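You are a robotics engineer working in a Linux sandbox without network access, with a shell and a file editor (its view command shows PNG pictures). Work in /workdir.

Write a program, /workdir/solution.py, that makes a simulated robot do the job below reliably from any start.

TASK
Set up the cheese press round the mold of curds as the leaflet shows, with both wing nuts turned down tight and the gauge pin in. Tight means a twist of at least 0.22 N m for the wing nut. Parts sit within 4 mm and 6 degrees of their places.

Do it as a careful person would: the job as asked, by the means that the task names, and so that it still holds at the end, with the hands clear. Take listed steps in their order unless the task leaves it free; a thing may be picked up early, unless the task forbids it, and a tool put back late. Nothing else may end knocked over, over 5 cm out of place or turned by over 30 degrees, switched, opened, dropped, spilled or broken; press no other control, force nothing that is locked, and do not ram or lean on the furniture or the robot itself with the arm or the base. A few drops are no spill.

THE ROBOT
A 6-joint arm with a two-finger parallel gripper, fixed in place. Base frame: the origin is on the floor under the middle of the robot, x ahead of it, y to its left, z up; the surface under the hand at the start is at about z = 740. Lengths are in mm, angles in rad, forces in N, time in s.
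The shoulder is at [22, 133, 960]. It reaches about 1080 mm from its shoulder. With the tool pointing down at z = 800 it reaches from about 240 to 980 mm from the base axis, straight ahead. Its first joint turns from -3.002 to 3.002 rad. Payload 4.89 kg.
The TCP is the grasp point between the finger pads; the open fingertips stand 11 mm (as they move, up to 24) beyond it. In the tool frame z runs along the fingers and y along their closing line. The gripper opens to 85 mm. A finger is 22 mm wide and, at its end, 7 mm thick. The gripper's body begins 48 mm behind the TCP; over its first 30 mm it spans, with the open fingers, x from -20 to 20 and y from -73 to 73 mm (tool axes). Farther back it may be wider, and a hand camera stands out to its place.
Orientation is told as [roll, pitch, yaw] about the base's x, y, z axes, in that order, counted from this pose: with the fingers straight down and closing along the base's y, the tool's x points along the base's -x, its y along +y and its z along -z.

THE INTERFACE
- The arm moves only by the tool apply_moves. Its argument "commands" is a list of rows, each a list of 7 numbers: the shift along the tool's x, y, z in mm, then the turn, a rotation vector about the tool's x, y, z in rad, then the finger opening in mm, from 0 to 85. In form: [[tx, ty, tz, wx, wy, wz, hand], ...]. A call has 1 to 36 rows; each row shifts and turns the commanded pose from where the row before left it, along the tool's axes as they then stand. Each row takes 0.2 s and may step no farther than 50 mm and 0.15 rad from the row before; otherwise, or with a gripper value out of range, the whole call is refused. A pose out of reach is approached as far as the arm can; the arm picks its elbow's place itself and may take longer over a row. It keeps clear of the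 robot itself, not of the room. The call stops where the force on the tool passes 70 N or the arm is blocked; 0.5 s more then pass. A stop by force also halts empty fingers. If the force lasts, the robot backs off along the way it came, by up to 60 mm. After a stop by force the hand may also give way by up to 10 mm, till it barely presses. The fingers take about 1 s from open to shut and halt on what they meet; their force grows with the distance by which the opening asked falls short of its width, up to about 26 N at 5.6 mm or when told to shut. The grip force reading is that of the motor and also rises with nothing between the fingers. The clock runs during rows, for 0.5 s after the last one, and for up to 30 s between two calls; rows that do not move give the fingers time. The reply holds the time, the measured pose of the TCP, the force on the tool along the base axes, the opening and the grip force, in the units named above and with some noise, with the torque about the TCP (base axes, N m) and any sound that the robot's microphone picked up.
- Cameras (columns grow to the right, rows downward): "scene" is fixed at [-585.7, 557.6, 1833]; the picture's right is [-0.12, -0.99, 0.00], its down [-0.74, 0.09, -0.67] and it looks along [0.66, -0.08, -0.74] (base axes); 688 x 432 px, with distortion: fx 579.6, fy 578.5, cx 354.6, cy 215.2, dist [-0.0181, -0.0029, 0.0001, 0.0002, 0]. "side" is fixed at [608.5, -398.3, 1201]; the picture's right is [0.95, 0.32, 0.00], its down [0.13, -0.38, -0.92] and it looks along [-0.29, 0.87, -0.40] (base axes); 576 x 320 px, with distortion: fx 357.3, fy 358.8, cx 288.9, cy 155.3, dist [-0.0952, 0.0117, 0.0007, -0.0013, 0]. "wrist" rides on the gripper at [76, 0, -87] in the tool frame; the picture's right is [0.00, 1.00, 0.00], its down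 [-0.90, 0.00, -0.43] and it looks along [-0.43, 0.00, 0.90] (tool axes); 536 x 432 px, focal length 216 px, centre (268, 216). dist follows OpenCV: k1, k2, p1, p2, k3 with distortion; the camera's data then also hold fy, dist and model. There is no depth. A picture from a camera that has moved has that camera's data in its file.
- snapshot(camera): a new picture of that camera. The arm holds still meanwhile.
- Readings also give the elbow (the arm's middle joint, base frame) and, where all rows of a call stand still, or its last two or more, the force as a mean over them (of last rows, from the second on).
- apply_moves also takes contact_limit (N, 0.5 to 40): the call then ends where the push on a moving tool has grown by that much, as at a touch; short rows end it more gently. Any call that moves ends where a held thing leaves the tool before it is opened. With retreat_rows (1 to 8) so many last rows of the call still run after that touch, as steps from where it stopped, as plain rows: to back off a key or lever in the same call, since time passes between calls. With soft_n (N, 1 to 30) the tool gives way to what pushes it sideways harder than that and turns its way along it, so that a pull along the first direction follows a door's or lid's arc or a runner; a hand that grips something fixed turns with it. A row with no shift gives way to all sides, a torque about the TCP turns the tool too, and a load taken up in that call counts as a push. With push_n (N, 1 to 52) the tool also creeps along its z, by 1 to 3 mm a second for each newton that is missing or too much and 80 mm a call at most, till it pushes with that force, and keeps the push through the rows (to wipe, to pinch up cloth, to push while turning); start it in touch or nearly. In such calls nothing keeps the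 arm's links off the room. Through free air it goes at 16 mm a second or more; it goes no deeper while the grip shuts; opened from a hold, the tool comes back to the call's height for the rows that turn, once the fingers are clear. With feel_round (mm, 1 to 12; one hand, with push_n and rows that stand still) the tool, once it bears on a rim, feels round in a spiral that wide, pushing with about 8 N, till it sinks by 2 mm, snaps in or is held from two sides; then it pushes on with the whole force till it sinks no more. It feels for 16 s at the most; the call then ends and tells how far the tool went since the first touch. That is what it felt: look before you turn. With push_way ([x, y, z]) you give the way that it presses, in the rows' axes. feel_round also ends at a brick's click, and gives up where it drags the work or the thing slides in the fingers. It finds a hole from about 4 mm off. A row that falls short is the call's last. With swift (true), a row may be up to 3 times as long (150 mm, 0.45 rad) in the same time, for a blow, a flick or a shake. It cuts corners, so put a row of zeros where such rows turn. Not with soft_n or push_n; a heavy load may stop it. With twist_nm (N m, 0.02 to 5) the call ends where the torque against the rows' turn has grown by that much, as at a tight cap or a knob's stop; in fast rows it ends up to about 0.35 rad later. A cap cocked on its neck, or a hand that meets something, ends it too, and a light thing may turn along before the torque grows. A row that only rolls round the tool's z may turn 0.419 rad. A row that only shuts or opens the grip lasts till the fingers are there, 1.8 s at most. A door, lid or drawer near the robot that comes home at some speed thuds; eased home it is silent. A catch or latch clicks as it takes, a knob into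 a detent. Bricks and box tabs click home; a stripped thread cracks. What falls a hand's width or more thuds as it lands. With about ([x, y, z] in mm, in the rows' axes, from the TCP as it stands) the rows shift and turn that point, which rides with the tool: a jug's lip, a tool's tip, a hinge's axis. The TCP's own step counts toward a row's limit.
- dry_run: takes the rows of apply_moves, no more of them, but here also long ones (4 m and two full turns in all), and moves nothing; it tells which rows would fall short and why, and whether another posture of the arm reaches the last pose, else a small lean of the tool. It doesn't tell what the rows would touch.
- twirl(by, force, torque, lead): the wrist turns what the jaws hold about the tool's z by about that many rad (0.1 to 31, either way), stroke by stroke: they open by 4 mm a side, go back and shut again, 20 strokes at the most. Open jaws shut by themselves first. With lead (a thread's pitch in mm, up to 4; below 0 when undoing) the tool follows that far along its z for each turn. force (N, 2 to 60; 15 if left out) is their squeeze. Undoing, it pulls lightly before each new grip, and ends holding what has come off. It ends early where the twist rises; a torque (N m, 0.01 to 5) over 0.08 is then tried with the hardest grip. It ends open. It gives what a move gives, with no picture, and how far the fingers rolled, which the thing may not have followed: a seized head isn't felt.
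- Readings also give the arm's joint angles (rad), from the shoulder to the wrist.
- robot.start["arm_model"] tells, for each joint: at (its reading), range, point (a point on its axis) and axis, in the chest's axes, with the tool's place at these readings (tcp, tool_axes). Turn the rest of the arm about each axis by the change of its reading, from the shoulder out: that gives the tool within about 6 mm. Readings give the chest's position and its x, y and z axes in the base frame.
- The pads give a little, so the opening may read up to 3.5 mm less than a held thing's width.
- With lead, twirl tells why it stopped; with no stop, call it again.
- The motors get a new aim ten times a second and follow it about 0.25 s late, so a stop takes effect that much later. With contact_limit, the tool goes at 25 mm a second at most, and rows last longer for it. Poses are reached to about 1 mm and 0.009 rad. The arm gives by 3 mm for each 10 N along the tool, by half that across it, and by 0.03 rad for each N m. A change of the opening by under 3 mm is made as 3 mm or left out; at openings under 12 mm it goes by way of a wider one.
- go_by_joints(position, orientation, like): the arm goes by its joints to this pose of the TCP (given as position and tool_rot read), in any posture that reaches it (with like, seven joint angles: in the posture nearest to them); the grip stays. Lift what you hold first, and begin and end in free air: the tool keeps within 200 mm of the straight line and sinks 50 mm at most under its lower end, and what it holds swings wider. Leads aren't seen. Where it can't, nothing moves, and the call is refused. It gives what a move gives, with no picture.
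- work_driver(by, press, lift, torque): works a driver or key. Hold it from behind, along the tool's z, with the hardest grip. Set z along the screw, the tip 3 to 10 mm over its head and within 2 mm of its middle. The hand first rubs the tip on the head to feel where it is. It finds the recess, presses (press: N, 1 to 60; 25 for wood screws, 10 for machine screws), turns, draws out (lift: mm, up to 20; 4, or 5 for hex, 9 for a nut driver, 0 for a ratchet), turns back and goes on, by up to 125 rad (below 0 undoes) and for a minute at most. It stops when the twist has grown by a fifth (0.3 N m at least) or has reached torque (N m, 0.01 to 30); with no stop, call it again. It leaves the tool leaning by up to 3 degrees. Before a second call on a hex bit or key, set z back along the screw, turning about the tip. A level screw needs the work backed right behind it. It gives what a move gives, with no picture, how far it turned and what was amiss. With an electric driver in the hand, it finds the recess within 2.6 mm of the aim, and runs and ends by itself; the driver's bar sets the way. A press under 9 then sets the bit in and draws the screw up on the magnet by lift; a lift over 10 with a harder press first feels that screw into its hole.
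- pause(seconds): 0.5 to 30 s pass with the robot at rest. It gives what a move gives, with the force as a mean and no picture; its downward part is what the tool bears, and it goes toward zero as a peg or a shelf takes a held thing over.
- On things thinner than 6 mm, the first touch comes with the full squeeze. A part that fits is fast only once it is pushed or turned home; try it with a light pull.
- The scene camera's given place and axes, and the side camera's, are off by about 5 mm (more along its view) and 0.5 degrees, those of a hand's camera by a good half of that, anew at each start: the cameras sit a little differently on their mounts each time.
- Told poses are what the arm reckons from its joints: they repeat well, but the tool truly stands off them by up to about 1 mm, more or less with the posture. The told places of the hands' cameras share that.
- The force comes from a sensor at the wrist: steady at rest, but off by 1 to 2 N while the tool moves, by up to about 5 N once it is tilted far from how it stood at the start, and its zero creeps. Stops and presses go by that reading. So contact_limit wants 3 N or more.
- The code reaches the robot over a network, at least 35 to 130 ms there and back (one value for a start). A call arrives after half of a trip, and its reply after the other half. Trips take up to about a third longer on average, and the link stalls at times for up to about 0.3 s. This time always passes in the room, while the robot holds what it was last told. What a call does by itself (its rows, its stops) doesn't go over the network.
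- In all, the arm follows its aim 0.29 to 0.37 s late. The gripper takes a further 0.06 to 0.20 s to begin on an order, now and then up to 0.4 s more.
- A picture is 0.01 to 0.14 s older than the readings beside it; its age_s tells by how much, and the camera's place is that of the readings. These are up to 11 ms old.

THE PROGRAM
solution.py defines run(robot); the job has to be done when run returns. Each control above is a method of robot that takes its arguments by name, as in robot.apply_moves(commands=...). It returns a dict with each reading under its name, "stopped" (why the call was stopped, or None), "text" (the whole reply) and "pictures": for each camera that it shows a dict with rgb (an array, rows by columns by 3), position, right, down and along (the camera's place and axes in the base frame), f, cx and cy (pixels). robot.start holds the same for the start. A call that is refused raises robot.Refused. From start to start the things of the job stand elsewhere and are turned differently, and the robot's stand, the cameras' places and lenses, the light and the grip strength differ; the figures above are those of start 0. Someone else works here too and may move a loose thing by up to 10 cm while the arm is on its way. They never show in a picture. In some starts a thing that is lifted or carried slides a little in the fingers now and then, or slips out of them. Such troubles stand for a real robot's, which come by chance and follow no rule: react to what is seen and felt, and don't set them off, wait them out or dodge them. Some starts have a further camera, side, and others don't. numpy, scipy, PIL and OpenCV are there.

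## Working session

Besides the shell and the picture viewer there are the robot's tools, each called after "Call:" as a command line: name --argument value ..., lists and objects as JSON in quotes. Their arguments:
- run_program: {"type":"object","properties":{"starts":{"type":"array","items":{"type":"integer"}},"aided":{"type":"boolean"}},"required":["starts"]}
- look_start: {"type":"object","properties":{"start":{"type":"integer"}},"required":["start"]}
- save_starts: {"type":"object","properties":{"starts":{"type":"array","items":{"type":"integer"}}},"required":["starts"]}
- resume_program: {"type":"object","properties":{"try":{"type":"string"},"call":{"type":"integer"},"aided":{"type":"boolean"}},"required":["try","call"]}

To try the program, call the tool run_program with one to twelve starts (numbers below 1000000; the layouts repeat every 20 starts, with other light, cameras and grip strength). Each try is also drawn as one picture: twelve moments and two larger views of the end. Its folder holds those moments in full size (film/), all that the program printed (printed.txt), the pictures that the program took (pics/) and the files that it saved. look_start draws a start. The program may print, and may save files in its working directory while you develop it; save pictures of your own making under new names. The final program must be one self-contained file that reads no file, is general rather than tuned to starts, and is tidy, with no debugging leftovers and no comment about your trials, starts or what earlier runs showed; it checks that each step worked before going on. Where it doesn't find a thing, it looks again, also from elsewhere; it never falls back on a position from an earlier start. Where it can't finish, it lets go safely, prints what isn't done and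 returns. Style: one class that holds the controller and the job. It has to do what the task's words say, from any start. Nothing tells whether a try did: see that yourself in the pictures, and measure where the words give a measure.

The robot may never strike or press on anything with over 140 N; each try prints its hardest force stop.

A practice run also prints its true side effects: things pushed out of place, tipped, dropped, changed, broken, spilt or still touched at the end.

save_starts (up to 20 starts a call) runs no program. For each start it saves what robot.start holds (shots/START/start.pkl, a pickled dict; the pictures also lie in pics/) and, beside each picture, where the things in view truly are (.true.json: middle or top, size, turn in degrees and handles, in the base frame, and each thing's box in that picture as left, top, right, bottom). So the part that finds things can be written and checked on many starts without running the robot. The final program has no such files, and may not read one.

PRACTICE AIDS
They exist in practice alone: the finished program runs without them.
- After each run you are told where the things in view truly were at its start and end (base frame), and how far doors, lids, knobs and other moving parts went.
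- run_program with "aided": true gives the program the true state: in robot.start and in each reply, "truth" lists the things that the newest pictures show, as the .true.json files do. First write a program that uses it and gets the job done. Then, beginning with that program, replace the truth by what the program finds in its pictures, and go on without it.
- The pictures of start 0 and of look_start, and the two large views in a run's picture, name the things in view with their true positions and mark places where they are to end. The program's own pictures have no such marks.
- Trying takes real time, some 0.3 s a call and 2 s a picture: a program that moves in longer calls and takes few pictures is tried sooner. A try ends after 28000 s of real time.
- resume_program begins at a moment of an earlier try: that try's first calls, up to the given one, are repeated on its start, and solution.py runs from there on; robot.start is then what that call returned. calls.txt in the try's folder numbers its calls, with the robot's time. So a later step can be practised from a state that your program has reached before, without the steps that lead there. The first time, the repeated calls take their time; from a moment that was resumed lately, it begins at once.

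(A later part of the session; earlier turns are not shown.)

View /workdir/runs/035_start45/pics/214_wrist.png

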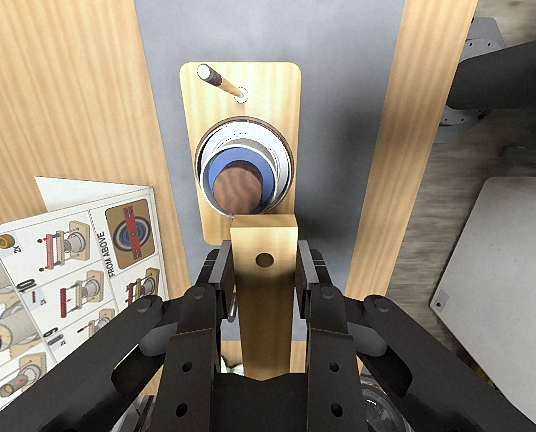

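```bash
cd /workdir && cat src/8_job.py src/5_control.py
```

```text
    # ------------------------------------------------------------------------ tightening

    def stroke(self, nut):
        """Pinches a nut's hub and turns it by half a turn, or till it is tight.

        The pads slip on the hub before they drive the wings, which gives warning of the seat.
        From there it goes in steps so small that the twist can't pass its peak.
        """
        zero, first = self.reading["torque"][2], self.joints()[5]
        last, started = min(first + np.pi, self.arm.limits[5, 1] - 0.15), nut.turned > RUN / 2
        self.opening, twist, enough = HUB - 8, 0.0, TIGHT if started else 0.3
        if nut.turned + last - first < RUN + 0.2:
            self.roll(last - first, PITCH, twist_nm=0.4 if started else 0.15)
        elif nut.stiff:
            self.set_fingers(HUB - 8)
        else:
            self.roll(last - first, PITCH, 0.1, twist_nm=0.12)
        while self.holding():
            twist = self.reading["torque"][2] - zero
            if twist >= enough or self.joints()[5] > last - 0.05:
                break
            self.glide(self.tool() @ pose(axes=turn(min(0.12, (PEAK - twist) / STIFFNESS) * Z)))
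        cocked = twist >= enough and not started
        if cocked:
            self.roll(max(-1.5, -2.9 - self.joints()[5]))
        angle = self.joints()[5] - first
        nut.turned, nut.stiff, nut.tight = nut.turned + angle, twist > 0.1, started and twist >= TIGHT
        nut.pose = nudged(nut.pose, np.r_[0, 0, -PITCH * angle / (2 * np.pi), 0, 0, -angle])
        nut.pose[2, 3] = max(nut.pose[2, 3], self.base.pose[2, 3] + ROD_TOP)
        if cocked:
            raise Setback("the nut jams on its thread")

    def turn_down(self, nut):
        """Turns a nut a few times to start it, and later by a single turn, so that the other one keeps up."""
        place = nut.pose[:3, 3] + (fingertip(HUB) + 13) * Z
        tools = [pose(place, tool_axes(heading(side * nut.pose[:3, 0]))) for side in (1, -1)]
        tool = min(tools, key=lambda tool: np.inf if self.posture(tool) is None else self.posture(tool)[5])
        self.opening = 48.0
        self.travel(tool)
        self.align(tool)
        if self.feel(-18 * Z, 3.0, 5.0):
            raise Setback("something is in the way of the fingers")
        for left in reversed(range(2 if nut.turned > RUN / 2 else 6)):
            self.stroke(nut)
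            there, self.opening = self.holding(), 48.0
            if nut.tight or not there or not left or self.joints()[5] < 0.15:
                break
            self.roll(-np.pi)
        self.set_fingers(48)
        self.shift(30 * Z)
        if not there and not self.follow_base() or nut.turned > 1.8 * RUN and not nut.tight:
            nut.step = None
            raise Setback("the nut hasn't taken hold on its rod")

    # ------------------------------------------------------------------------ the job

    def recover(self):
        """Frees the hand after a setback."""
        tool = self.tool()
        if self.held and self.holding():
            self.shift(10 * Z, 5.0)
            return self.lay_aside()
        if self.held:
            place = carry(tool, self.grip[:3, 3])
            place[2] = self.floor(place[None])[0]
            self.held.pose = pose(place) @ RESTING[self.held.kind][0]
            self.held = self.grip = None
        self.set_fingers(max(self.opening, self.reading["grip_width"] + 6))
        self.feel(-30 * tool[:3, 2], 5.0, 10.0)

    def steps_left(self):
        done = [thing.step for thing in self.things]
        return [step for step in STEPS if step not in done]

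    def advance(self):
        """Does the next thing that is due."""
        step, loose = self.steps_left()[0], [nut for nut in self.known("nut") if not nut.tight]
        if self.mat is None:
            self.find_base()
            self.survey(self.calibrate_camera())
        elif step.kind == "pin" and loose:
            self.turn_down(min(loose, key=lambda nut: nut.turned))
        else:
            self.install(step)

    def give_up(self, reason):
        """Lets go safely and tells what isn't done."""
        with suppress(Setback, ValueError, self.robot.Refused):
            self.recover()
        if self.held:
            self.feel(-400 * Z, 3.0, 5.0)
            self.let_go()
        print(f"Not finished, as {reason}. Not in place: {', '.join(step.kind for step in self.steps_left())}.")
        if sum(nut.tight for nut in self.known("nut")) < 2:
            print("The wing nuts are not both tight.")

    def work(self):
        """Goes through the leaflet; after a setback the step is tried anew."""
        setbacks, troubled = Counter(), False
        while self.steps_left():
            stage = len(self.steps_left())
            try:
                if troubled:
                    self.recover()
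                self.advance()
                troubled = False
            except (Setback, ValueError, self.robot.Refused) as setback:
                setbacks[stage] += 2 if "nowhere" in str(setback) else 1        # a vain search counts double
                troubled = True
                if setbacks[stage] > 7:
                    self.give_up(setback)
                    break
        self.shift(max(0, self.table + 380 - self.tool()[2, 3]) * Z)


def run(robot):
    CheesePress(robot).work()

# ---------------------------------------------------------------------------- the controller and the job

class CheesePress:
    """Drives the robot through the leaflet's steps."""

    def __init__(self, robot):
        self.robot, self.reading = robot, robot.start
        model = robot.start["arm_model"]
        self.turning = [i for i, axis in enumerate(model["axis"]) if any(axis)]
        at, limits, points, axes = (np.array(model[key], float)[self.turning]
                                    for key in ("at", "range", "point", "axis"))
        self.arm = SimpleNamespace(
            at=at, limits=limits, points=points, axes=unit(axes),
            chest=pose(robot.start["chest position"], np.transpose(robot.start["chest axes"])),
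            tool=pose(model["tcp"], Rotation.from_matrix(np.transpose(model["tool_axes"])).as_matrix()))
        self.opening = 85.0             # as last asked for
        self.table = 740.0              # the height of the table's top
        self.base = self.mat = None
        self.things = []                # all that is known to stand about
        self.held = self.grip = None    # the thing in the fingers, and its pose in the tool frame
        self.width = 0.0                # the opening that was read on taking it
        self.failed = []                # tool poses of grasps that didn't work
        self.vantages = [(0, 0), (70, 70), (70, -70)]
        self.mount = inverse(self.tool()) @ told_camera(robot.start["pictures"]["wrist"])
        self.mount_error = np.eye(4)

    # ------------------------------------------------------------------------ moving

    def tool(self):
        roll, pitch, yaw = self.reading["tool_rot"]
        return pose(self.reading["position"], tool_axes(yaw, pitch, roll))

    def joints(self):
        return np.array(self.reading["joint angles"], float)[self.turning]

    def force(self):
        return np.array(self.reading.get("mean force", self.reading["ft_force"]))

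    def send(self, poses, rest=0, **options):
        """Runs through poses, then stands still for some rows; tells why the call stopped, if it did."""
        rows, last = [], self.tool()
        for target in poses:
            step = inverse(last) @ target
            rows.append(np.r_[step[:3, 3], rotvec(step), self.opening].round(6).tolist())
            last = target
        rows += [[0.0] * 6 + [float(self.opening)]] * rest
        for first in range(0, len(rows), 36):
            self.reading = self.robot.apply_moves(commands=rows[first:first + 36], **options)
            notes = [key for key in self.reading if "out of reach" in key or "leant on" in key]
            stop = self.reading["stopped"] or "; ".join(notes)
            if stop:
                return stop
        return None

    def follow(self, poses):
        """Runs through poses in free air and comes to rest."""
        stop = self.send(poses, rest=1)
        if stop:
            raise Setback(stop)

    def glide(self, goal, step=40.0, **options):
        """A straight move."""
        return self.send(poses_between(self.tool(), goal, step), **options)

    def shift(self, by, step=40.0, **options):
        return self.glide(shifted(self.tool(), by), step, **options)

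    def align(self, goal):
        """A short straight move that ends as near its goal as the arm's smallest steps allow."""
        self.follow(poses_between(self.tool(), goal))
        miss = np.r_[goal[:3, 3] - self.tool()[:3, 3], rotvec(goal @ inverse(self.tool()))]
        steps = np.round(0.9 * miss / SMALLEST)
        if steps.any():
            self.glide(nudged(self.tool(), steps * SMALLEST))

    def feel(self, by, step=1.0, limit=4.0):
        """A slow move that ends at a touch; tells whether it did."""
        return bool(self.shift(by, step, contact_limit=limit))

    def roll(self, angle, lead=0.0, step=0.4, **options):
        """Lets the fingers move, then rolls the tool about its z, following a thread of this lead."""
        return self.send([self.tool() @ pose(lead * part / (2 * np.pi) * Z, turn(part * Z))
                          for part in np.linspace(0, angle, 2 + int(abs(angle) / step))], **options)

    def set_fingers(self, opening):
        self.opening = float(np.clip(opening, 0, 85))
        self.send([], rest=1)

    def holding(self):
        return self.reading["grip_width"] > self.opening + 1.5

    # ------------------------------------------------------------------------ keeping clear

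    def obstacles(self, *ignore):
        """Points on all the things that the arm has to keep off."""
        return np.vstack([[(0, 0, -1e4)]] + [
            carry(thing.pose, thing.part.skin) for thing in self.others(self.held, *ignore)])

    def others(self, *ignore):
        return [thing for thing in self.things if not any(thing is other for other in ignore)]

    def mat_edge(self):
        """Points just under the mat's upper edge."""
        return carry(self.mat.pose, rims(self.mat.part.solids[0], 3.0, [-1.0])[:, :3])

    def floor(self, points):
        """The height of the board, the mat or the table under each point."""
        height = np.full(len(points), self.table)
        for thing in (self.mat, self.base):
            local = carry(inverse(thing.pose), points) * (1, 1, 0) - 5 * Z
            height[distance_to(thing.part.solids[:1], local) < 1.0] = thing.pose[2, 3]
        return height

    def headroom(self, tool, opening):
        """How far the hand is above the floor under it."""
        points = carry(tool, hand(round(opening)).skin)
        return (points[:, 2] - self.floor(points)).min()

    def clearance(self, tool, opening, points, grip=None):
        """The narrowest gap between the points and the hand, with its load if a grip is given."""
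        near = carry(inverse(tool), points[np.linalg.norm(points - tool[:3, 3], axis=1) < 210])
        gaps = distance_to(hand(round(opening)).solids, near)
        if grip is not None:
            gaps = np.minimum(gaps, distance_to(self.held.part.solids, carry(inverse(grip), near)))
        return gaps.min(initial=60.0)

    def arm_is_free(self, joints, points, margin=12.0):
        """Whether joint angles are within their limits and keep the arm's links off everything."""
        if not self.within_limits(joints):
            return False
        middles, radii = arm_balls(self.arm, joints)
        lowest = (middles[:, 2] - radii).min() - margin
        high = points[points[:, 2] > lowest]
        return lowest > self.table + MAT and not (len(high) and (cKDTree(high).query(middles)[0] < radii + margin).any())

    def within_limits(self, joints, margin=0.02):
        """Also keeps the wrist from lining up, and the elbow from folding it into the robot's body."""
        return joints is not None and bool(
            ((joints > self.arm.limits[:, 0] + margin) & (joints < self.arm.limits[:, 1] - margin)).all()
            and abs(np.sin(joints[4])) > 0.25 and joints[2] < 2.72 - 2 * margin)

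    def posture(self, tool):
        """The joint angles for a pose, elbow up as at the start, or None where it is out of reach."""
        joints = self.arm.at.copy()
        start = arm_pose(self.arm, joints)[0]
        joints[0] += heading(tool[:3, 3]) - heading(start[:3, 3])
        start = arm_pose(self.arm, joints)[0]
        level = pose(tool[:3, 3], swing(start[:3, 2], tool[:3, 2]) @ start[:3, :3])
        for stage in poses_between(start, level, 300)[2::3] + [level]:
            joints = arm_joints(self.arm, stage, joints)
            if joints is None:
                return None
        joints[5] = (joints[5] + rotvec(inverse(level) @ tool)[2] + np.pi) % (2 * np.pi) - np.pi
        return joints if self.within_limits(joints, 0.1) else None

    def way_up(self, end, height, slant):
        """Poses from one end of a way up to a height; at the end of the arm's reach they slant toward the robot."""
        rise = self.table + height - end[2, 3]
        if rise <= 0:
            return [end]
        knee, top = [end], shifted(end, rise * Z)
        if slant and self.posture(top) is None:
            if rise > 30 and self.posture(shifted(end, 45 * Z)) is not None:
                knee.append(shifted(end, 30 * Z))
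            top = shifted(top, -slant * rise * bearing(heading(end[:3, 3])))
        return knee + poses_between(knee[-1], top) + [top]

    def way_to(self, goal):
        """Poses of a free way to a goal: up, across and down."""
        start, points = self.tool(), self.obstacles()
        openings = {round(self.reading["grip_width"])} | (set() if self.held else {round(self.opening)})

        def gap(tool):
            return min(self.clearance(tool, opening, points, self.grip) for opening in openings)

        def free(way, margin):
            joints = self.joints()
            for before, tool in zip([start] + way, way):
                joints = arm_joints(self.arm, tool, joints)
                upright = min(flat_distance(tool[:3, 3], end[:3, 3]) for end in (start, goal)) < 1
                if (not self.arm_is_free(joints, points, 6.0) or gap(tool) < (least if upright else margin)
                        or gap(shifted(tool, (before - tool)[:3, 3] / 2)) < least):
                    return False
            return True

        least = min(5.0, gap(start) - 1.5, gap(goal) - 1.5)
        for (margin, slant), height in product(((16, 0), (16, 0.7), (16, 0.3), (8, 0.3), (8, 0.7)),
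                                               (125, 190, 260, 310, 370)):
            up, down = self.way_up(start, height, slant), self.way_up(goal, height, slant)[::-1]
            for long_way in (False, True):
                way = up[1:] + poses_between(up[-1], down[0], long_way=long_way) + down[1:]
                if free(way, margin):
                    return way
        return None

    def travel(self, goal):
        """Goes through free air to a pose and comes to rest there."""
        way = self.way_to(goal)
        if way is None:
            raise Setback("no free way for the arm")
        self.follow(way)

    # ------------------------------------------------------------------------ looking

    def snap(self, camera="wrist"):
        return self.robot.snapshot(camera=camera)["pictures"][camera]

    def view(self, picture=None):
        """A calibrated view of the hand camera, with the tool's pose at that moment."""
        picture = self.snap() if picture is None else picture
        told = told_camera(picture)
        tool = told @ inverse(self.mount)
        load = (self.held.part.solids, tool @ self.grip) if self.held else ([], tool)
        view = make_view(picture, told @ self.mount_error,
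                         [(hand(round(self.reading["grip_width"])).solids[3:], tool), load])
        view.tool = tool
        return view

    def among(self, views, place, *ignore):
        """The views with the known things around a place in the way."""
        near = [(thing.part.solids, thing.pose) for thing in self.others(self.held, *ignore) + [self.mat]
                if flat_distance(thing.pose[:3, 3], place) < thing.part.radius + 110]
        return [behind(view, near) for view in views]

    def look_at(self, place, spots=((70, 0), (-5, 65), (-5, -65)), lowest=105):
        """Views of a place from above; each spot is where it is to lie along the tool's x and y."""
        if not self.held:
            self.opening = 85.0
        views, points = [], self.obstacles()
        for spot in spots:
            for lift, swerve in product((0, 40, 85, 145), (0, 0.7, -0.7, 1.5, -1.5, 2.3, -2.3)):
                axes = tool_axes(heading(self.base.pose[:3, 1]) + swerve)
                tool = pose(place + (lowest + lift) * Z - axes @ (*spot, 0), axes)
                if (self.clearance(tool, 85, points, self.grip) > 18
                        and self.arm_is_free(self.posture(tool), points) and self.way_to(tool)):
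                    self.travel(tool)
                    views.append(self.view())
                    break
        return views
```

```bash
cd /workdir && cat src/6_search.py; cat src/2_parts.py
```

```text
    # ------------------------------------------------------------------------ getting one's bearings

    def spot(self, kind, views, area, floor):
        """The base or the mat as it best suits the views of an area."""
        fits = [fit(PARTS[kind], frame, views, LEVEL, reaches=(4, 3, 2, 1.4, 1))
                for frame in likely_poses(kind, views, area, floor)]
        return max((self.judged(kind, facing_away(frame), views) for frame in fits), key=lambda thing: thing.seen)

    def find_base(self):
        """Finds the base roughly: in the scene camera's picture, or else from above."""
        self.shift(max(0, self.table + 350 - self.tool()[2, 3]) * Z)
        high, area = self.tool(), chart(pose(), (1100, 1100), 4.0)
        for angle in (None, 0, 0.6, -0.6, 1.2, -1.2):
            if angle is not None:
                self.travel(pose(axes=turn(angle * Z)) @ high)
            picture = self.snap("scene" if angle is None else "wrist")
            self.base = self.spot("base", [make_view(picture, told_camera(picture))], area, self.table + MAT)
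            if self.base.sure:
                self.things = [self.base]
                return
        raise Setback("the base is nowhere to be seen")

    def calibrate_camera(self):
        """Finds the base exactly, and on it the hand camera's true pose; returns the views taken."""
        pictures, mounts, away = [], [], heading(self.base.pose[:3, 1])
        self.opening = 85.0
        for yaw, pitch in ((1.5, 0), (-1.5, 0), (0, -0.4), (0, 0.35)):
            self.travel(pose(carry(self.base.pose, (0, -70, 282)), tool_axes(away + yaw, pitch)))
            pictures.append(self.snap())
            mounts.append(inverse(self.tool()) @ told_camera(pictures[-1]))
        mount = np.mean(mounts, axis=0)
        self.mount = pose(mount[:3, 3], Rotation.from_matrix(mount[:3, :3]).as_matrix())
        self.mount_error = np.eye(4)
        views = [self.view(picture) for picture in pictures]
        calibrate_roughly(views)
        self.base.pose = self.spot("base", views, chart(self.base.pose, (280, 240), 3.0), self.table + MAT).pose
        calibrate(views, self.base)
        if min(agreement(self.base.part, self.base.pose, [view]) for view in views) < 0.5:
            raise Setback("the hand camera's pictures of the base don't agree")
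        self.touch_board()
        calibrate(views, self.base)
        self.mount_error = inverse(told_camera(pictures[0])) @ views[0].camera
        return views

    def touch_board(self):
        """Feels how high the base's top is."""
        self.opening = 20.0
        self.travel(pose(carry(self.base.pose, (0, 0, 50)), tool_axes(heading(self.base.pose[:3, 1]))))
        touched = self.feel(-45 * Z)
        top = self.tool()[2, 3] - fingertip(20)
        self.shift(40 * Z)
        if not touched:
            raise Setback("the base's top can't be felt")
        self.base.pose[2, 3], self.table = top, top - BOARD - MAT

    def survey(self, views):
        """Finds the mat and all the parts."""
        mat = self.spot("mat", views, chart(self.base.pose, (560, 320), 4.0), self.table)
        if not mat.sure:
            raise Setback("the mat is nowhere to be seen")
        self.mat, frame = mat, mat.pose
        self.things.append(make_thing("leaflet", frame @ pose((-110, 195, -MAT), turn(-0.52 * X))))
        views += self.overview()
        self.mat.pose = fit(self.mat.part, frame, views, LEVEL)
        self.search(LARGE + SMALL, views)
        self.things.sort(key=lambda thing: -thing.pose[:3, 3] @ frame[:3, 0])     # of two alike, each to its nearer rod

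    def overview(self):
        """Views of the whole mat and the table round it, each time from other places."""
        self.vantages = self.vantages[1:] + self.vantages[:1]
        return [view for x in (-330, -170, 20, 220, 400)
                for view in self.look_at(carry(self.mat.pose, (x, -70, 0)), self.vantages[-1:], 235)]

    def follow_base(self):
        """Finds the base anew, with all that is on it; tells whether it has moved."""
        before = self.base.pose
        views = self.look_at(before[:3, 3], ((-40, 90), (-40, -90)), 300)
        stack, fits = [thing for thing in self.things if thing.step], []
        for frame in likely_poses("base", views, chart(before, (280, 240), 3.0), self.table + MAT):
            frame = facing_away(frame)
            blockers = [(thing.part.solids, frame @ inverse(before) @ thing.pose) for thing in stack]
            masked = [behind(view, blockers) for view in views]
            frame = fit(self.base.part, frame, masked, LEVEL)
            fits.append((agreement(self.base.part, frame, masked), frame))
        seen, frame = max(fits, key=lambda item: item[0])
        if seen < 0.35:
            raise Setback("the base is no longer to be seen")
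        rods = np.array([ROD_X * X, -ROD_X * X])
        moved = np.linalg.norm(carry(frame, rods) - carry(before, rods), axis=1).max() > 2
        if moved:
            for thing in stack + [self.base]:
                thing.pose = frame @ inverse(before) @ thing.pose
        return moved

    # ------------------------------------------------------------------------ finding things

    def known(self, kind):
        return [thing for thing in self.things if thing.kind == kind]

    def missing(self, kinds):
        return [kind for kind in kinds if len(self.known(kind)) < sum(step.kind == kind for step in STEPS)]

    def unmasked(self, views):
        """The views without what the known things hide."""
        blockers = [(thing.part.solids, thing.pose) for thing in self.others(self.held) + [self.mat]]
        return [behind(view, blockers) for view in views]

    def best_views(self, views, place, count=4):
        """The nearest of the views that show a place, with the known things in the way."""
        probes = place + grid(10, 10)
        views = [view for view in self.among(views, place) if visible(view, probes).mean() > 0.5]
        return sorted(views, key=lambda view: np.linalg.norm(view.camera[:3, 3] - place))[:count]

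    def judged(self, kind, frame, views):
        """A thing at a pose, with how well the views bear it out."""
        thing = make_thing(kind, frame)
        thing.seen, thing.evidence = agreement(thing.part, frame, views), evidence(thing.part, frame, views)
        if kind in SMALL + BARS:
            second = sorted(evidence(thing.part, frame, [view]) for view in views)[-2]
            crossed = cross_evidence(thing.part, frame, views) > (0 if kind == "spring" else 4.5)
            thing.sure = thing.evidence > 24 and second > 15 and crossed
        else:
            thing.sure = thing.seen > 0.42
        if kind in BARS:
            thing.sure = thing.sure and thing.seen > 0.55 and is_red(frame, views) == (kind == "top bar")
        return thing

    def identify(self, kind, views, guess, reach, rests=None):
        """A thing of this kind as it best suits the views, near a level guess of where it rests.

        It is taken to stand or lie squarely on a floor, unless it plainly leans.
        """
        place, part = guess[:3, 3] * (1, 1, 0), PARTS[kind]
        floors = np.unique(self.floor(place + grid(part.radius + 4, part.radius / 2)))
        guesses = [pose(place + floors[-1] * Z, guess[:3, :3]) @ rest for rest in rests or RESTING[kind]]
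        frame = best_pose(part, guesses, views, np.vstack([grid(reach, 2.0) + z * Z for z in floors - floors[-1]]))
        free, axis = self.judged(kind, frame, views), frame[:3, 2]
        if abs(axis[2]) > 0.4:
            square, slack = pose((*frame[:2, 3], 0), turn(heading(frame[:3, 0]) * Z)) @ RESTING[kind][0], LEVEL
        else:
            square, slack = pose(frame[:3, 3] * (1, 1, 0), swing(axis, axis * (1, 1, 0)) @ frame[:3, :3]), LYING
            square[2, 3] = -carry(square, part.skin)[:, 2].min()
        squares = [fit(part, shifted(square, z * Z), views, slack, turn(heading(axis) * Z))
                   for z in floors if free.evidence > 10]
        if kind == "spring":
            squares = [frame for frame in squares if slack is LEVEL] + [
                fit(part, lying_spring(views, place + z * Z), views, (0.3, 0.3, 0.01, 1e-3, 1e-3, 0.01)) for z in floors]
        best = max([free] + [self.judged(kind, frame, views) for frame in squares],
                   key=lambda thing: thing.evidence * (0.8 if thing is free else 1))
        best.sure &= all(flat_distance(carry(self.base.pose, x * X), best.pose[:3, 3]) > 10 for x in (-ROD_X, ROD_X))
        return best

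    def scan_large(self, views, area):
        """Takes note of the missing parts that the views show standing upright in an area."""
        for kind in self.missing(LARGE + ("pin",)):
            found = []
            for guess in likely_poses(kind, self.unmasked(views), area, self.table + MAT, 6):
                near = self.best_views(views, guess[:3, 3] + 8 * Z)
                if len(near) > 1:
                    found.append(self.identify(kind, near, guess, 10, RESTING[kind][:1] * (kind == "pin")))
            found = [thing for thing in found if thing.sure]
            if found:
                self.things.append(max(found, key=lambda thing: thing.evidence))
                if kind == "pin" and not self.known("stand"):
                    self.things.append(make_thing("stand", pose(carry(self.things[-1].pose, -66 * Z))))

    def leads(self, views, area, *hints):
        """Places where the views show something small that isn't known, or not by the time it comes up."""
        z = self.floor(area.cells.reshape(-1, 3)).reshape(area.cells.shape[:2]) + 6
        for place in (*hints, *likely_places(self.unmasked(views), area, z)):
            if np.linalg.norm(self.obstacles() - place, axis=1).min() > 9:
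                yield place

    def scan(self, views, place):
        """Takes note of the missing parts that close views show around a place."""
        self.scan_large(views, chart(pose(place), (230, 230)))
        for lead in islice(self.leads(views, chart(pose(place, self.mat.pose[:3, :3]), (135, 135), 3.0), place), 9):
            near = self.best_views(views, lead)
            if not self.missing(SMALL) or len(near) < 2:
                continue
            kinds = [kind for kind in SMALL if kind != "pin" or self.missing([kind])]
            for reach, least in ((8, 0), (18, 36)) if lead is place else ((8, 0),):
                best = max((self.identify(kind, near, pose(lead), reach) for kind in kinds),
                           key=lambda thing: thing.evidence)
                if best.sure and best.evidence > least:
                    self.things.append(best)
                    break

    def search(self, kinds, views):
        """Follows up an overview with close looks, till no part of these kinds is missing."""
        area, visited = chart(self.mat.pose @ pose(-40 * Y), (540, 210), 3.0), []
        self.scan_large(views, area)
        for place in self.leads(views, area):
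            if not self.missing(kinds):
                return
            if all(flat_distance(place, other) > 25 for other in visited):
                visited.append(place)
                close = self.look_at(place)
                if len(close) > 1:
                    self.scan(close, place)

    def find(self, kind):
        """A part of this kind that is still to be placed, just as it lies now."""
        for _ in range(4):
            if all(thing.step for thing in self.known(kind)):
                self.search([kind], self.overview())
            old = next((thing for thing in self.known(kind) if not thing.step), None)
            if old is None:
                break
            place = old.pose[:3, 3]
            views = self.look_at(place)
            self.things = self.others(old)
            if len(views) > 1:
                near = self.among(views, place)
                lying = self.identify(kind, near, pose(place, turn(heading(old.pose[:3, 0]) * Z)), 6)
                as_was = self.judged(kind, fit(old.part, old.pose, near), near)
                thing = max((lying, as_was), key=lambda one: (one.sure, one.evidence * (1 if one is lying else 0.7)))
                if thing.sure:
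                    self.things.append(thing)
                    return thing
                self.scan(views, place)
        raise Setback(f"the {kind} is nowhere to be seen")

# ---------------------------------------------------------------------------- the parts and the hand

ROD_X, ROD_TOP, BOARD = 95.0, 176.0, 26.0     # the base's origin is the middle of its top face
MAT = 12.0                                    # the mat's thickness
PITCH, HUB = 1.25, 16.6                       # of a nut's thread, and the width of its hub
RUN = 5 * 2 * np.pi                           # about how far a nut turns from its rod's tip to its seat
TIGHT, PEAK = 0.8, 1.3                        # N m; the collar's friction takes up much of the twist
STIFFNESS = 11.0                              # N m per rad, of the hand against a seated nut
SHOULDER = 31.0                               # how far under a rod's tip its thread ends

STEPS = [   # part, its place along the base, its height over the board, how far it is lowered in, its guide
    SimpleNamespace(kind=kind, x=x, height=height, drop=drop, guide=guide)
    for kind, places, height, drop, guide in [
        ("dish", [0], 11.7, 3, "base"),
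        ("mold", [0], 37, 3, "dish"),
        ("follower", [0], 58.7, 25, "mold"),
        ("pusher", [0], 73, 19, "follower"),
        ("press bar", [0], 100, 84, "rod"),
        ("seat", [ROD_X, -ROD_X], 112, 68, "rod"),
        ("spring", [ROD_X, -ROD_X], 132, 60, "rod"),
        ("top bar", [0], 154, 28, "rod"),
        ("collar", [ROD_X, -ROD_X], 164, 16, "rod"),
        ("nut", [ROD_X, -ROD_X], 182.5, 4, "rod"),
        ("pin", [0], 180, 52, "top bar")]
    for x in places]


def wing(side):
    corners = [(7.5, -7.7), (17, -4.5), (21, 3), (19.7, 9.8), (15.7, 10.3), (7.5, 1.0)]
    return prism(corners, -1.5, 1.5, np.c_[side * X, Z, -side * Y])


PARTS = {
    "base": shape([box((-130, 130), (-75, 75), (-BOARD, 0), 9), tube(66.3, 71.7, 0, 3)]
                  + [tube(0, 4, 0, ROD_TOP - 1, x) for x in (-ROD_X, ROD_X)], 5.0,
                  [(r, z, x) for x in (-ROD_X, ROD_X) for r, z in ((8, 2), (3, ROD_TOP))]),
    "dish": shape([tube(62, 65, -11, 11), tube(0, 63, -11, -8), tube(46, 49, -9, -5)], 4.0),
    "mold": shape([tube(42, 45, -32.5, 32.5), tube(0, 42, -32.5, 7)], 3.0),
    "follower": shape([tube(0, 40.8, -14.5, -6.5), tube(0, 12.5, -6.5, 14)], 2.5),
    "pusher": shape([tube(0, 27, -18, 18.5)], 2.5),
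    "press bar": shape([box((-115, 115), (-17, 17), (-8, 8))], 4.0, [(4.6, 8, x) for x in (-ROD_X, ROD_X)]),
    "seat": shape([tube(4.8, 12.7, -3.2, 3.2)], 1.5),
    "spring": shape([tube(6.2, 8.5, -15, 15)], 1.5, [(8.5, z, 0) for z in range(-12, 13, 3)]),
    "top bar": shape([box((-115, 115), (-14, 14), (-6, 6))], 4.0, [(4.6, 6, -ROD_X), (5.5, 6, 0), (4.6, 6, ROD_X)]),
    "collar": shape([tube(4.8, 10.6, -3.3, 3.3)], 1.5),
    "nut": shape([tube(4, 8.3, -10.5, 1.5), wing(1), wing(-1)], 1.5),
    "pin": shape([tube(0, 4.2, -73, -5), tube(0, 9, -5, 5.5)], 2.0, [(7.3, 7, 0)]),
    "stand": shape([tube(5.5, 16.5, -7, 7)], 2.0),
    "rod": shape([tube(0, 4, -60, -1)], 1.5, [(3, 0, 0)]),
    "mat": shape([box((-420, 420), (-160, 160), (-MAT, 0), 12)], 12.0),
    "leaflet": shape([box((-250, 250), (0, 6), (0, 300))], 20.0),
}


def fingertip(opening):
    """How far the fingertips stand beyond the TCP at this opening."""
    return np.sqrt(57.1 ** 2 - (opening / 2 - 5) ** 2) - 32.2


@lru_cache(maxsize=None)
def hand(opening):
    """The solids of the hand in the tool frame, and points on those that may come near a top."""
    tip, half = fingertip(opening), opening / 2
    solids = [box((38, 99), (-14, 14), (-124, -82)), box((-54, -28), (-16, 16), (-117, -80)),
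              tube(0, 40, -200, -97), box((-20, 20), (-43, 43), (-98, -48))]
    for side in (1, -1):
        solids += [box((-11, 11), (side * half, side * (half + 7)), (tip - 38, tip)),
                   box((-8, 8), (side * (half + 5), side * (half + 14)), (tip - 38, tip - 9)),
                   box((-19, 19), (side * half, side * (half + 33)), (-50, tip - 36)),
                   box((-19, 19), (side * 10, side * max(66, half + 33)), (-92, -48))]
    return SimpleNamespace(solids=solids, skin=np.vstack([rims(solid, 3.0) for solid in solids])[:, :3])


def open_pads():
    """The open finger pads, with the edges of them that the hand camera sees."""
    solids, edges = [], []
    for side in (1, -1):
        near, far, back, tip = side * 42.65, side * 49.3, -26.2, 10.3
        solids.append(box((-11, 11), (near, far), (back, tip)))
        path = [(-11, near, -12), (-11, near, tip), (11, near, tip), (11, far, tip),
                (11, far, back), (11, near, back), (11, near, tip)]
        edges += [line(a, b, 1.3) for a, b in zip(path, path[1:])]
    return shape(solids, 1.3, edges=edges)


def pinch(centre, closing, approach, width, depth, least=0.3, direct=True):
    """A way to take a part: the fingertips go so deep, and at least so deep, past the middle of the contacts.

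    Only a direct pinch leaves the part free to be put in its place.
    """
    return SimpleNamespace(frame=pose(centre, np.c_[np.cross(closing, approach), closing, approach]),
                           width=width, depth=depth, least=least, direct=direct)


def across(z, width, depth):
    """The pinches across a round part."""
    return [pinch(z * Z, way, -Z, width, depth) for way in ROUND]


def endways(z, width, approach):
    """The pinches of a part's two ends."""
    return [pinch(z * Z, side * Z, approach, width, 6, -3, False) for side in (1, -1)]


PADS = open_pads()
PLAIN_SPRING = shape(PARTS["spring"].solids, 1.5)     # without the coils, which from close by suggest a slant
ROUND = [bearing(angle) for angle in np.radians(np.arange(0, 360, 15))]
PINCHES = {
    "dish": [pinch(63.5 * side * way + 4 * Z, way, -Z, 4, 6) for way in ROUND for side in (1, -1)],
    "mold": [pinch(43.5 * side * way + 22 * Z, way, -Z, 4, 10) for way in ROUND for side in (1, -1)],
    "follower": across(5, 25, 8),
    "pusher": across(10, 54, 8),
    "press bar": [pinch(x * X, side * Y, -Z, 34, 6) for x in (0, 12, -12, 24, -24) for side in (1, -1)],
    "seat": across(0, 25.6, 6) + endways(0, 8, X),
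    "spring": across(4, 17, 7) + endways(0, 32, X),
    "top bar": [pinch(x * X, side * Y, -Z, 28, 5) for x in (0, 12, -12, 24, -24) for side in (1, -1)],
    "collar": across(0, 21.6, 6) + endways(0, 8, X),
    "nut": ([pinch(3.5 * Z, side * X, -Z, 42, 6) for side in (1, -1)] + endways(-2.5, 15, Y)
            + [pinch(-4.5 * Z, side * Y, -Z, HUB, 5, -1, False) for side in (1, -1)]),
    "pin": across(0, 18, 6),
}
LARGE = ("dish", "mold", "follower", "press bar", "top bar", "pusher")
SMALL = ("seat", "spring", "collar", "nut", "pin")
BARS = ("press bar", "top bar")
RINGS = ("seat", "collar")
REVERSIBLE = RINGS + ("spring",)


def make_thing(kind, frame):
    """A part at a pose. Once it is in place it gets its step; the rest is a nut's progress."""
    return SimpleNamespace(kind=kind, part=PARTS[kind], pose=frame, step=None, turned=0.0, stiff=False, tight=False)


def resting(height, tilt=0, step=360, span=360, rolls=(0,)):
    """Poses of a part whose middle is so high over a top, with its axis tilted by so many degrees."""
    return [pose(height * Z, turn(yaw * Z) @ turn(np.radians(tilt) * X) @ turn(np.radians(roll) * Z))
            for yaw in np.radians(np.arange(0, span, step)) for roll in rolls]


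RESTING = {     # how each part may lie about; the first pose is the upright one
    "mat": resting(MAT),
    "base": resting(BOARD),
    "dish": resting(11),
    "mold": resting(32.5),
    "follower": resting(14.5) + resting(12, 14, 45),
    "pusher": resting(19) + resting(15, 21, 45),
    "press bar": resting(8),
    "top bar": resting(6),
    "pin": resting(73) + resting(9, 86, 6),
    "seat": resting(4) + resting(12.5, 48, 30) + resting(13, 90, 22.5, 180),
    "collar": resting(4) + resting(11, 48, 30) + resting(11, 90, 22.5, 180),
    "spring": resting(16) + resting(14, 68, 30),
    "nut": (resting(10.5, 0, 15, 180) + resting(8.5, 90, 15, rolls=(0, 18, -18)) + resting(9.5, 90, 30, rolls=(40, -40))
            + resting(8, 128, 15) + resting(10.5, 180, 15, 180)),
}
TELLTALE = {"mat": 0, "base": 1, "dish": 11, "mold": 32.5, "follower": -6.5, "pusher": 18.5,
            "press bar": 8, "top bar": 6, "pin": 6}       # the level of the edges that give a part away
```

```bash
cd /workdir && ls runs/034_start45; grep -n "press bar" runs/034_start45/printed.txt | head -30; sed -n 165,186p runs/034_start45/calls.txt | cut -c1-220; cat devlib.py | head -120
```

```text
calls.txt
film.png
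log.txt
looks.pkl
printed.txt
solution.py
1:CUT OFF at press bar
2:real 4321 s, cpu 164 s, setbacks ['the press bar is not in its place', 'the press bar is nowhere to be seen', 'the press bar is nowhere to be seen', 'the press bar is nowhere to be seen']
165 314.4 s apply_moves
166 314.4 s snapshot
167 316.2 s apply_moves
168 316.2 s snapshot
169 319.9 s apply_moves
170 320.0 s snapshot
171 322.4 s apply_moves
172 322.5 s snapshot
173 325.1 s apply_moves
174 325.2 s snapshot
175 329.5 s apply_moves
176 329.6 s snapshot
177 332.6 s apply_moves
178 333.7 s apply_moves
179 335.8 s apply_moves
180 337.2 s apply_moves
181 339.1 s apply_moves
182 341.6 s apply_moves
183 341.7 s snapshot
184 343.0 s apply_moves
185 343.9 s apply_moves
186 345.0 s apply_moves
import pickle,time,os,numpy as np,cv2
NAMES={'cheese press base':'base','whey dish':'dish','curd mold':'mold','follower disc':'follower','pusher block':'pusher','press bar':'press bar','top bar':'top bar','spring seat':'seat','press spring':'spring','brass collar':'collar','gauge pin':'pin','wing nut':'nut'}
np.set_printoptions(precision=2,suppress=True,linewidth=200)
def log(*a):
    with open('log.txt','a') as f: print(*a,file=f)
class Spy:
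    def __init__(s,robot,n=0): s.r=robot; s.n=n; s.start=robot.start; s.Refused=robot.Refused; s.truth=robot.start.get('truth'); s.shots=[]; s.quiet=False
    def __getattr__(s,name):
        f=getattr(s.r,name)
        def call(**k):
            r=f(**k); s.n+=1
            if r.get('truth'): s.truth=r['truth']
            if name!='snapshot' and 'position' in r:
                o={a:b for a,b in k.items() if a!='commands'}
                s.last=r
                log('  #%d R%.0f %s n=%d %s t=%.0f p=%s r=%s F=%s M=%s w=%.1f g=%.0f j6=%.2f %s %s'%(s.n,time.time()-T0,name[:5],len(k.get('commands',[])),o or '',r['clock'],np.array(r['position']),np.degrees(r['tool_rot']).round(1),np.array(r['ft_force']),np.array(r['torque']),r['grip_width'],r['grip_force'],r['joint angles'][-1],r['stopped'] or '',{a:b for a,b in r.items() if a not in('clock','position','tool_rot','ft_force','torque','grip_width','grip_force','joint angles','elbow','chest position','chest axes','stopped','text','pictures','truth','mean force',"joints allow a turn about the tool's z of") and not a.startswith('stopped')} or ''))
            elif name=='snapshot': s.shots.append(s.n); log('  #%d R%.0f snap %s'%(s.n,time.time()-T0,k['camera']))
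            return r
        return call
def save(c,name,**extra):
    d={k:v for k,v in vars(c).items() if k!='robot'}
    pickle.dump((d,c.robot.n,extra,os.getcwd()),open('/workdir/ck/%s.pkl'%name,'wb')); print('ck',name,c.robot.n)
def load(cls,robot,name):
    d,n,extra,cwd=pickle.load(open('/workdir/ck/%s.pkl'%name,'rb'))
    c=cls.__new__(cls); vars(c).update(d); c.robot=Spy(robot,n); return c,extra
def tru(c,kind):
    return [(x['centre'],x['yaw'],x['tilt']) for x in c.robot.truth if NAMES.get(x['name'])==kind]

import sys,functools,traceback
def brief(v):
    if isinstance(v,(float,np.floating)): return '%.2f'%v
    if isinstance(v,(list,tuple)): return '('+' '.join(brief(x) for x in v)+')'
    return str(v).replace('\n','')
def watch(cls,spec,G):
    """log expressions over the locals of methods when they return or raise"""
    M=sys.monitoring; M.use_tool_id(3,'dev'); codes={}
    def report(name,frame,ret,how=''):
        L=dict(G,**dict(frame.f_locals),ret=ret,tru=tru); out=[]
        for e in spec[name].split(';'):
            try: out.append(brief(eval(e,L)))
            except Exception as x: out.append('?')
        log('#%d'%L['self'].robot.n,name+how,*out)
    def on_return(code,off,ret): report(codes[code],sys._getframe(1),ret)
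    M.register_callback(3,M.events.PY_RETURN,on_return)
    for name in spec:
        f=getattr(cls,name); codes[f.__code__]=name; M.set_local_events(3,f.__code__,M.events.PY_RETURN)
        def wrap(f=f,name=name):
            @functools.wraps(f)
            def g(*a,**k):
                try: return f(*a,**k)
                except Exception as e:
                    tb=e.__traceback__.tb_next
                    report(name,tb.tb_frame,None,' FAILED[%s]'%e); raise
            return g
        setattr(cls,name,wrap())
def near_truth(c,thing):
    ts=tru(c,thing.kind) if c.robot.truth else []
    if not ts: return '-'
    t=min(ts,key=lambda t:np.linalg.norm(np.array(t[0])-thing.pose[:3,3]))
    return 'err%s T%s'%((thing.pose[:3,3]-t[0]).round(1),t[2])
SPEC={
 'calibrate_camera':'self.table;self.base.pose[:3,3];self.mount_error[:3,3];[agreement(self.base.part,self.base.pose,[v]) for v in views]',
 'survey':'carry(inverse(self.base.pose),self.mat.pose[:3,3]);self.missing(LARGE+SMALL);[(t.kind,near_truth(self,t),"ev%.0f"%t.evidence,"t%.0f"%np.degrees(np.arccos(np.clip(t.pose[2,2],-1,1)))) for t in self.things if t.kind in LARGE+SMALL]',
 'follow_base':'seen;ret',
 'scan':'carry(inverse(self.base.pose),place)[:2].round();self.missing(LARGE+SMALL)',
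 'find':'kind;ret.seen;ret.evidence;ret.pose[:3,3];"axis";ret.pose[2,2];near_truth(self,ret);ret is lying',
 'take':'step.kind;failures;grasp.cost',
 'push_clear':'thing.kind;ret;way',
 'pick':'thing.kind;"z";grasp.tool[:3,2];"seen";agreement(thing.part,frame,views);"w";grasp.width;self.reading["grip_width"];"grip";self.grip[:3,3]',
 'reach':'room;shut;touched;self.tool()[:3,3]-goal[:3,3]',
 'lay_aside':'thing.kind;spot;upright',
 'study_grip':'self.held.kind;ret[1];best is unmoved;agreement(part,kept,views);agreement(part,slid,views);(inverse(view.tool)@kept-self.grip)[:3,3];(inverse(view.tool)@slid-self.grip)[:3,3];np.degrees(rotvec(inverse(view.tool)@slid@inverse(self.grip)))',
 'study_slot':'agreement(guide.part,frame,views);np.array(now)-np.array(was)',
 'shows_press':'ret;sum(evidence(t.part,t.pose,self.among([view],t.pose[:3,3],t)) for t in stack)',
 'aim':'thing.kind;placing.short;placing.tool[:3,2]',
 'tap':'seated[:2,3];start;end;ret',
 'check':'thing.kind;max(scores[:len(fits)]);max(scores[len(fits):]+[0]);off;carry(inverse(self.base.pose),thing.pose[:3,3]);near_truth(self,thing)',
 'stroke':'first;angle;twist;nut.turned;nut.stiff',
 'lower':'kind;len(tried);left',
 'work':'self.steps_left()',
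 'give_up':'reason',

 'turn_down':'there;nut.tight;near_truth(self,nut)',
 'recover':'',
 'advance':'step.kind;self.reading["clock"];time.time()-T0;time.process_time()',
}
T0=time.time()
def drive(G,robot,ck=None,prepare=None,spec={},limit=6300,most=14):
    """run the job with logging and a checkpoint after each step; ck resumes from one"""
    cls=G['CheesePress']; G=dict(G,near_truth=near_truth,time=time,T0=T0)
    watch(cls,dict(SPEC,**spec),G); record(cls)
    advance=cls.advance; tag=os.path.basename(os.getcwd()).replace('start',''); trouble=[]
    def stepped(c):
        if time.time()-T0>limit or len(trouble)>=most or sum('nowhere' in str(e) for e in trouble)>=3: raise TimeoutError
        try: advance(c)
        except Exception as e:
            trouble.append(e)
            if not isinstance(e,G['Setback']): log(traceback.format_exc()); print('BUG',repr(e))
            raise G['Setback'](str(e))
        keep(c,'%s_%d'%(tag,c.robot.n))
    cls.advance=stepped
    if ck:
        c,_=load(cls,robot,ck); c.reading=robot.start if 'position' in robot.start else c.reading
        for t in c.things+[c.mat]: t.part=G['PARTS'][t.kind]
    else: c=cls(Spy(robot))
    if prepare: prepare(c)
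    try: c.work()
    except TimeoutError: print('CUT OFF at',c.steps_left()[0].kind)
    print('real %.0f s, cpu %.0f s, setbacks'%(time.time()-T0,time.process_time()),[str(e)[:60] for e in trouble])
def keep(c,name):
    d={k:v for k,v in vars(c).items() if k!='robot'}
    d['reading']={k:v for k,v in d['reading'].items() if k!='pictures'}
    pickle.dump((d,c.robot.n,{},os.getcwd()),open('/workdir/ck/%s.pkl'%name,'wb'))

def record(cls):
    """note which snapshots each look took, for analysis offline"""
    look=cls.look_at; looks=[]
    def noted(c,place,*a,**k):
        first=len(c.robot.shots); views=look(c,place,*a,**k)
        looks.append(dict(by=sys._getframe(1).f_code.co_name,place=np.array(place),shots=list(range(first,len(c.robot.shots))),n=c.robot.n,truth=c.robot.truth,
```

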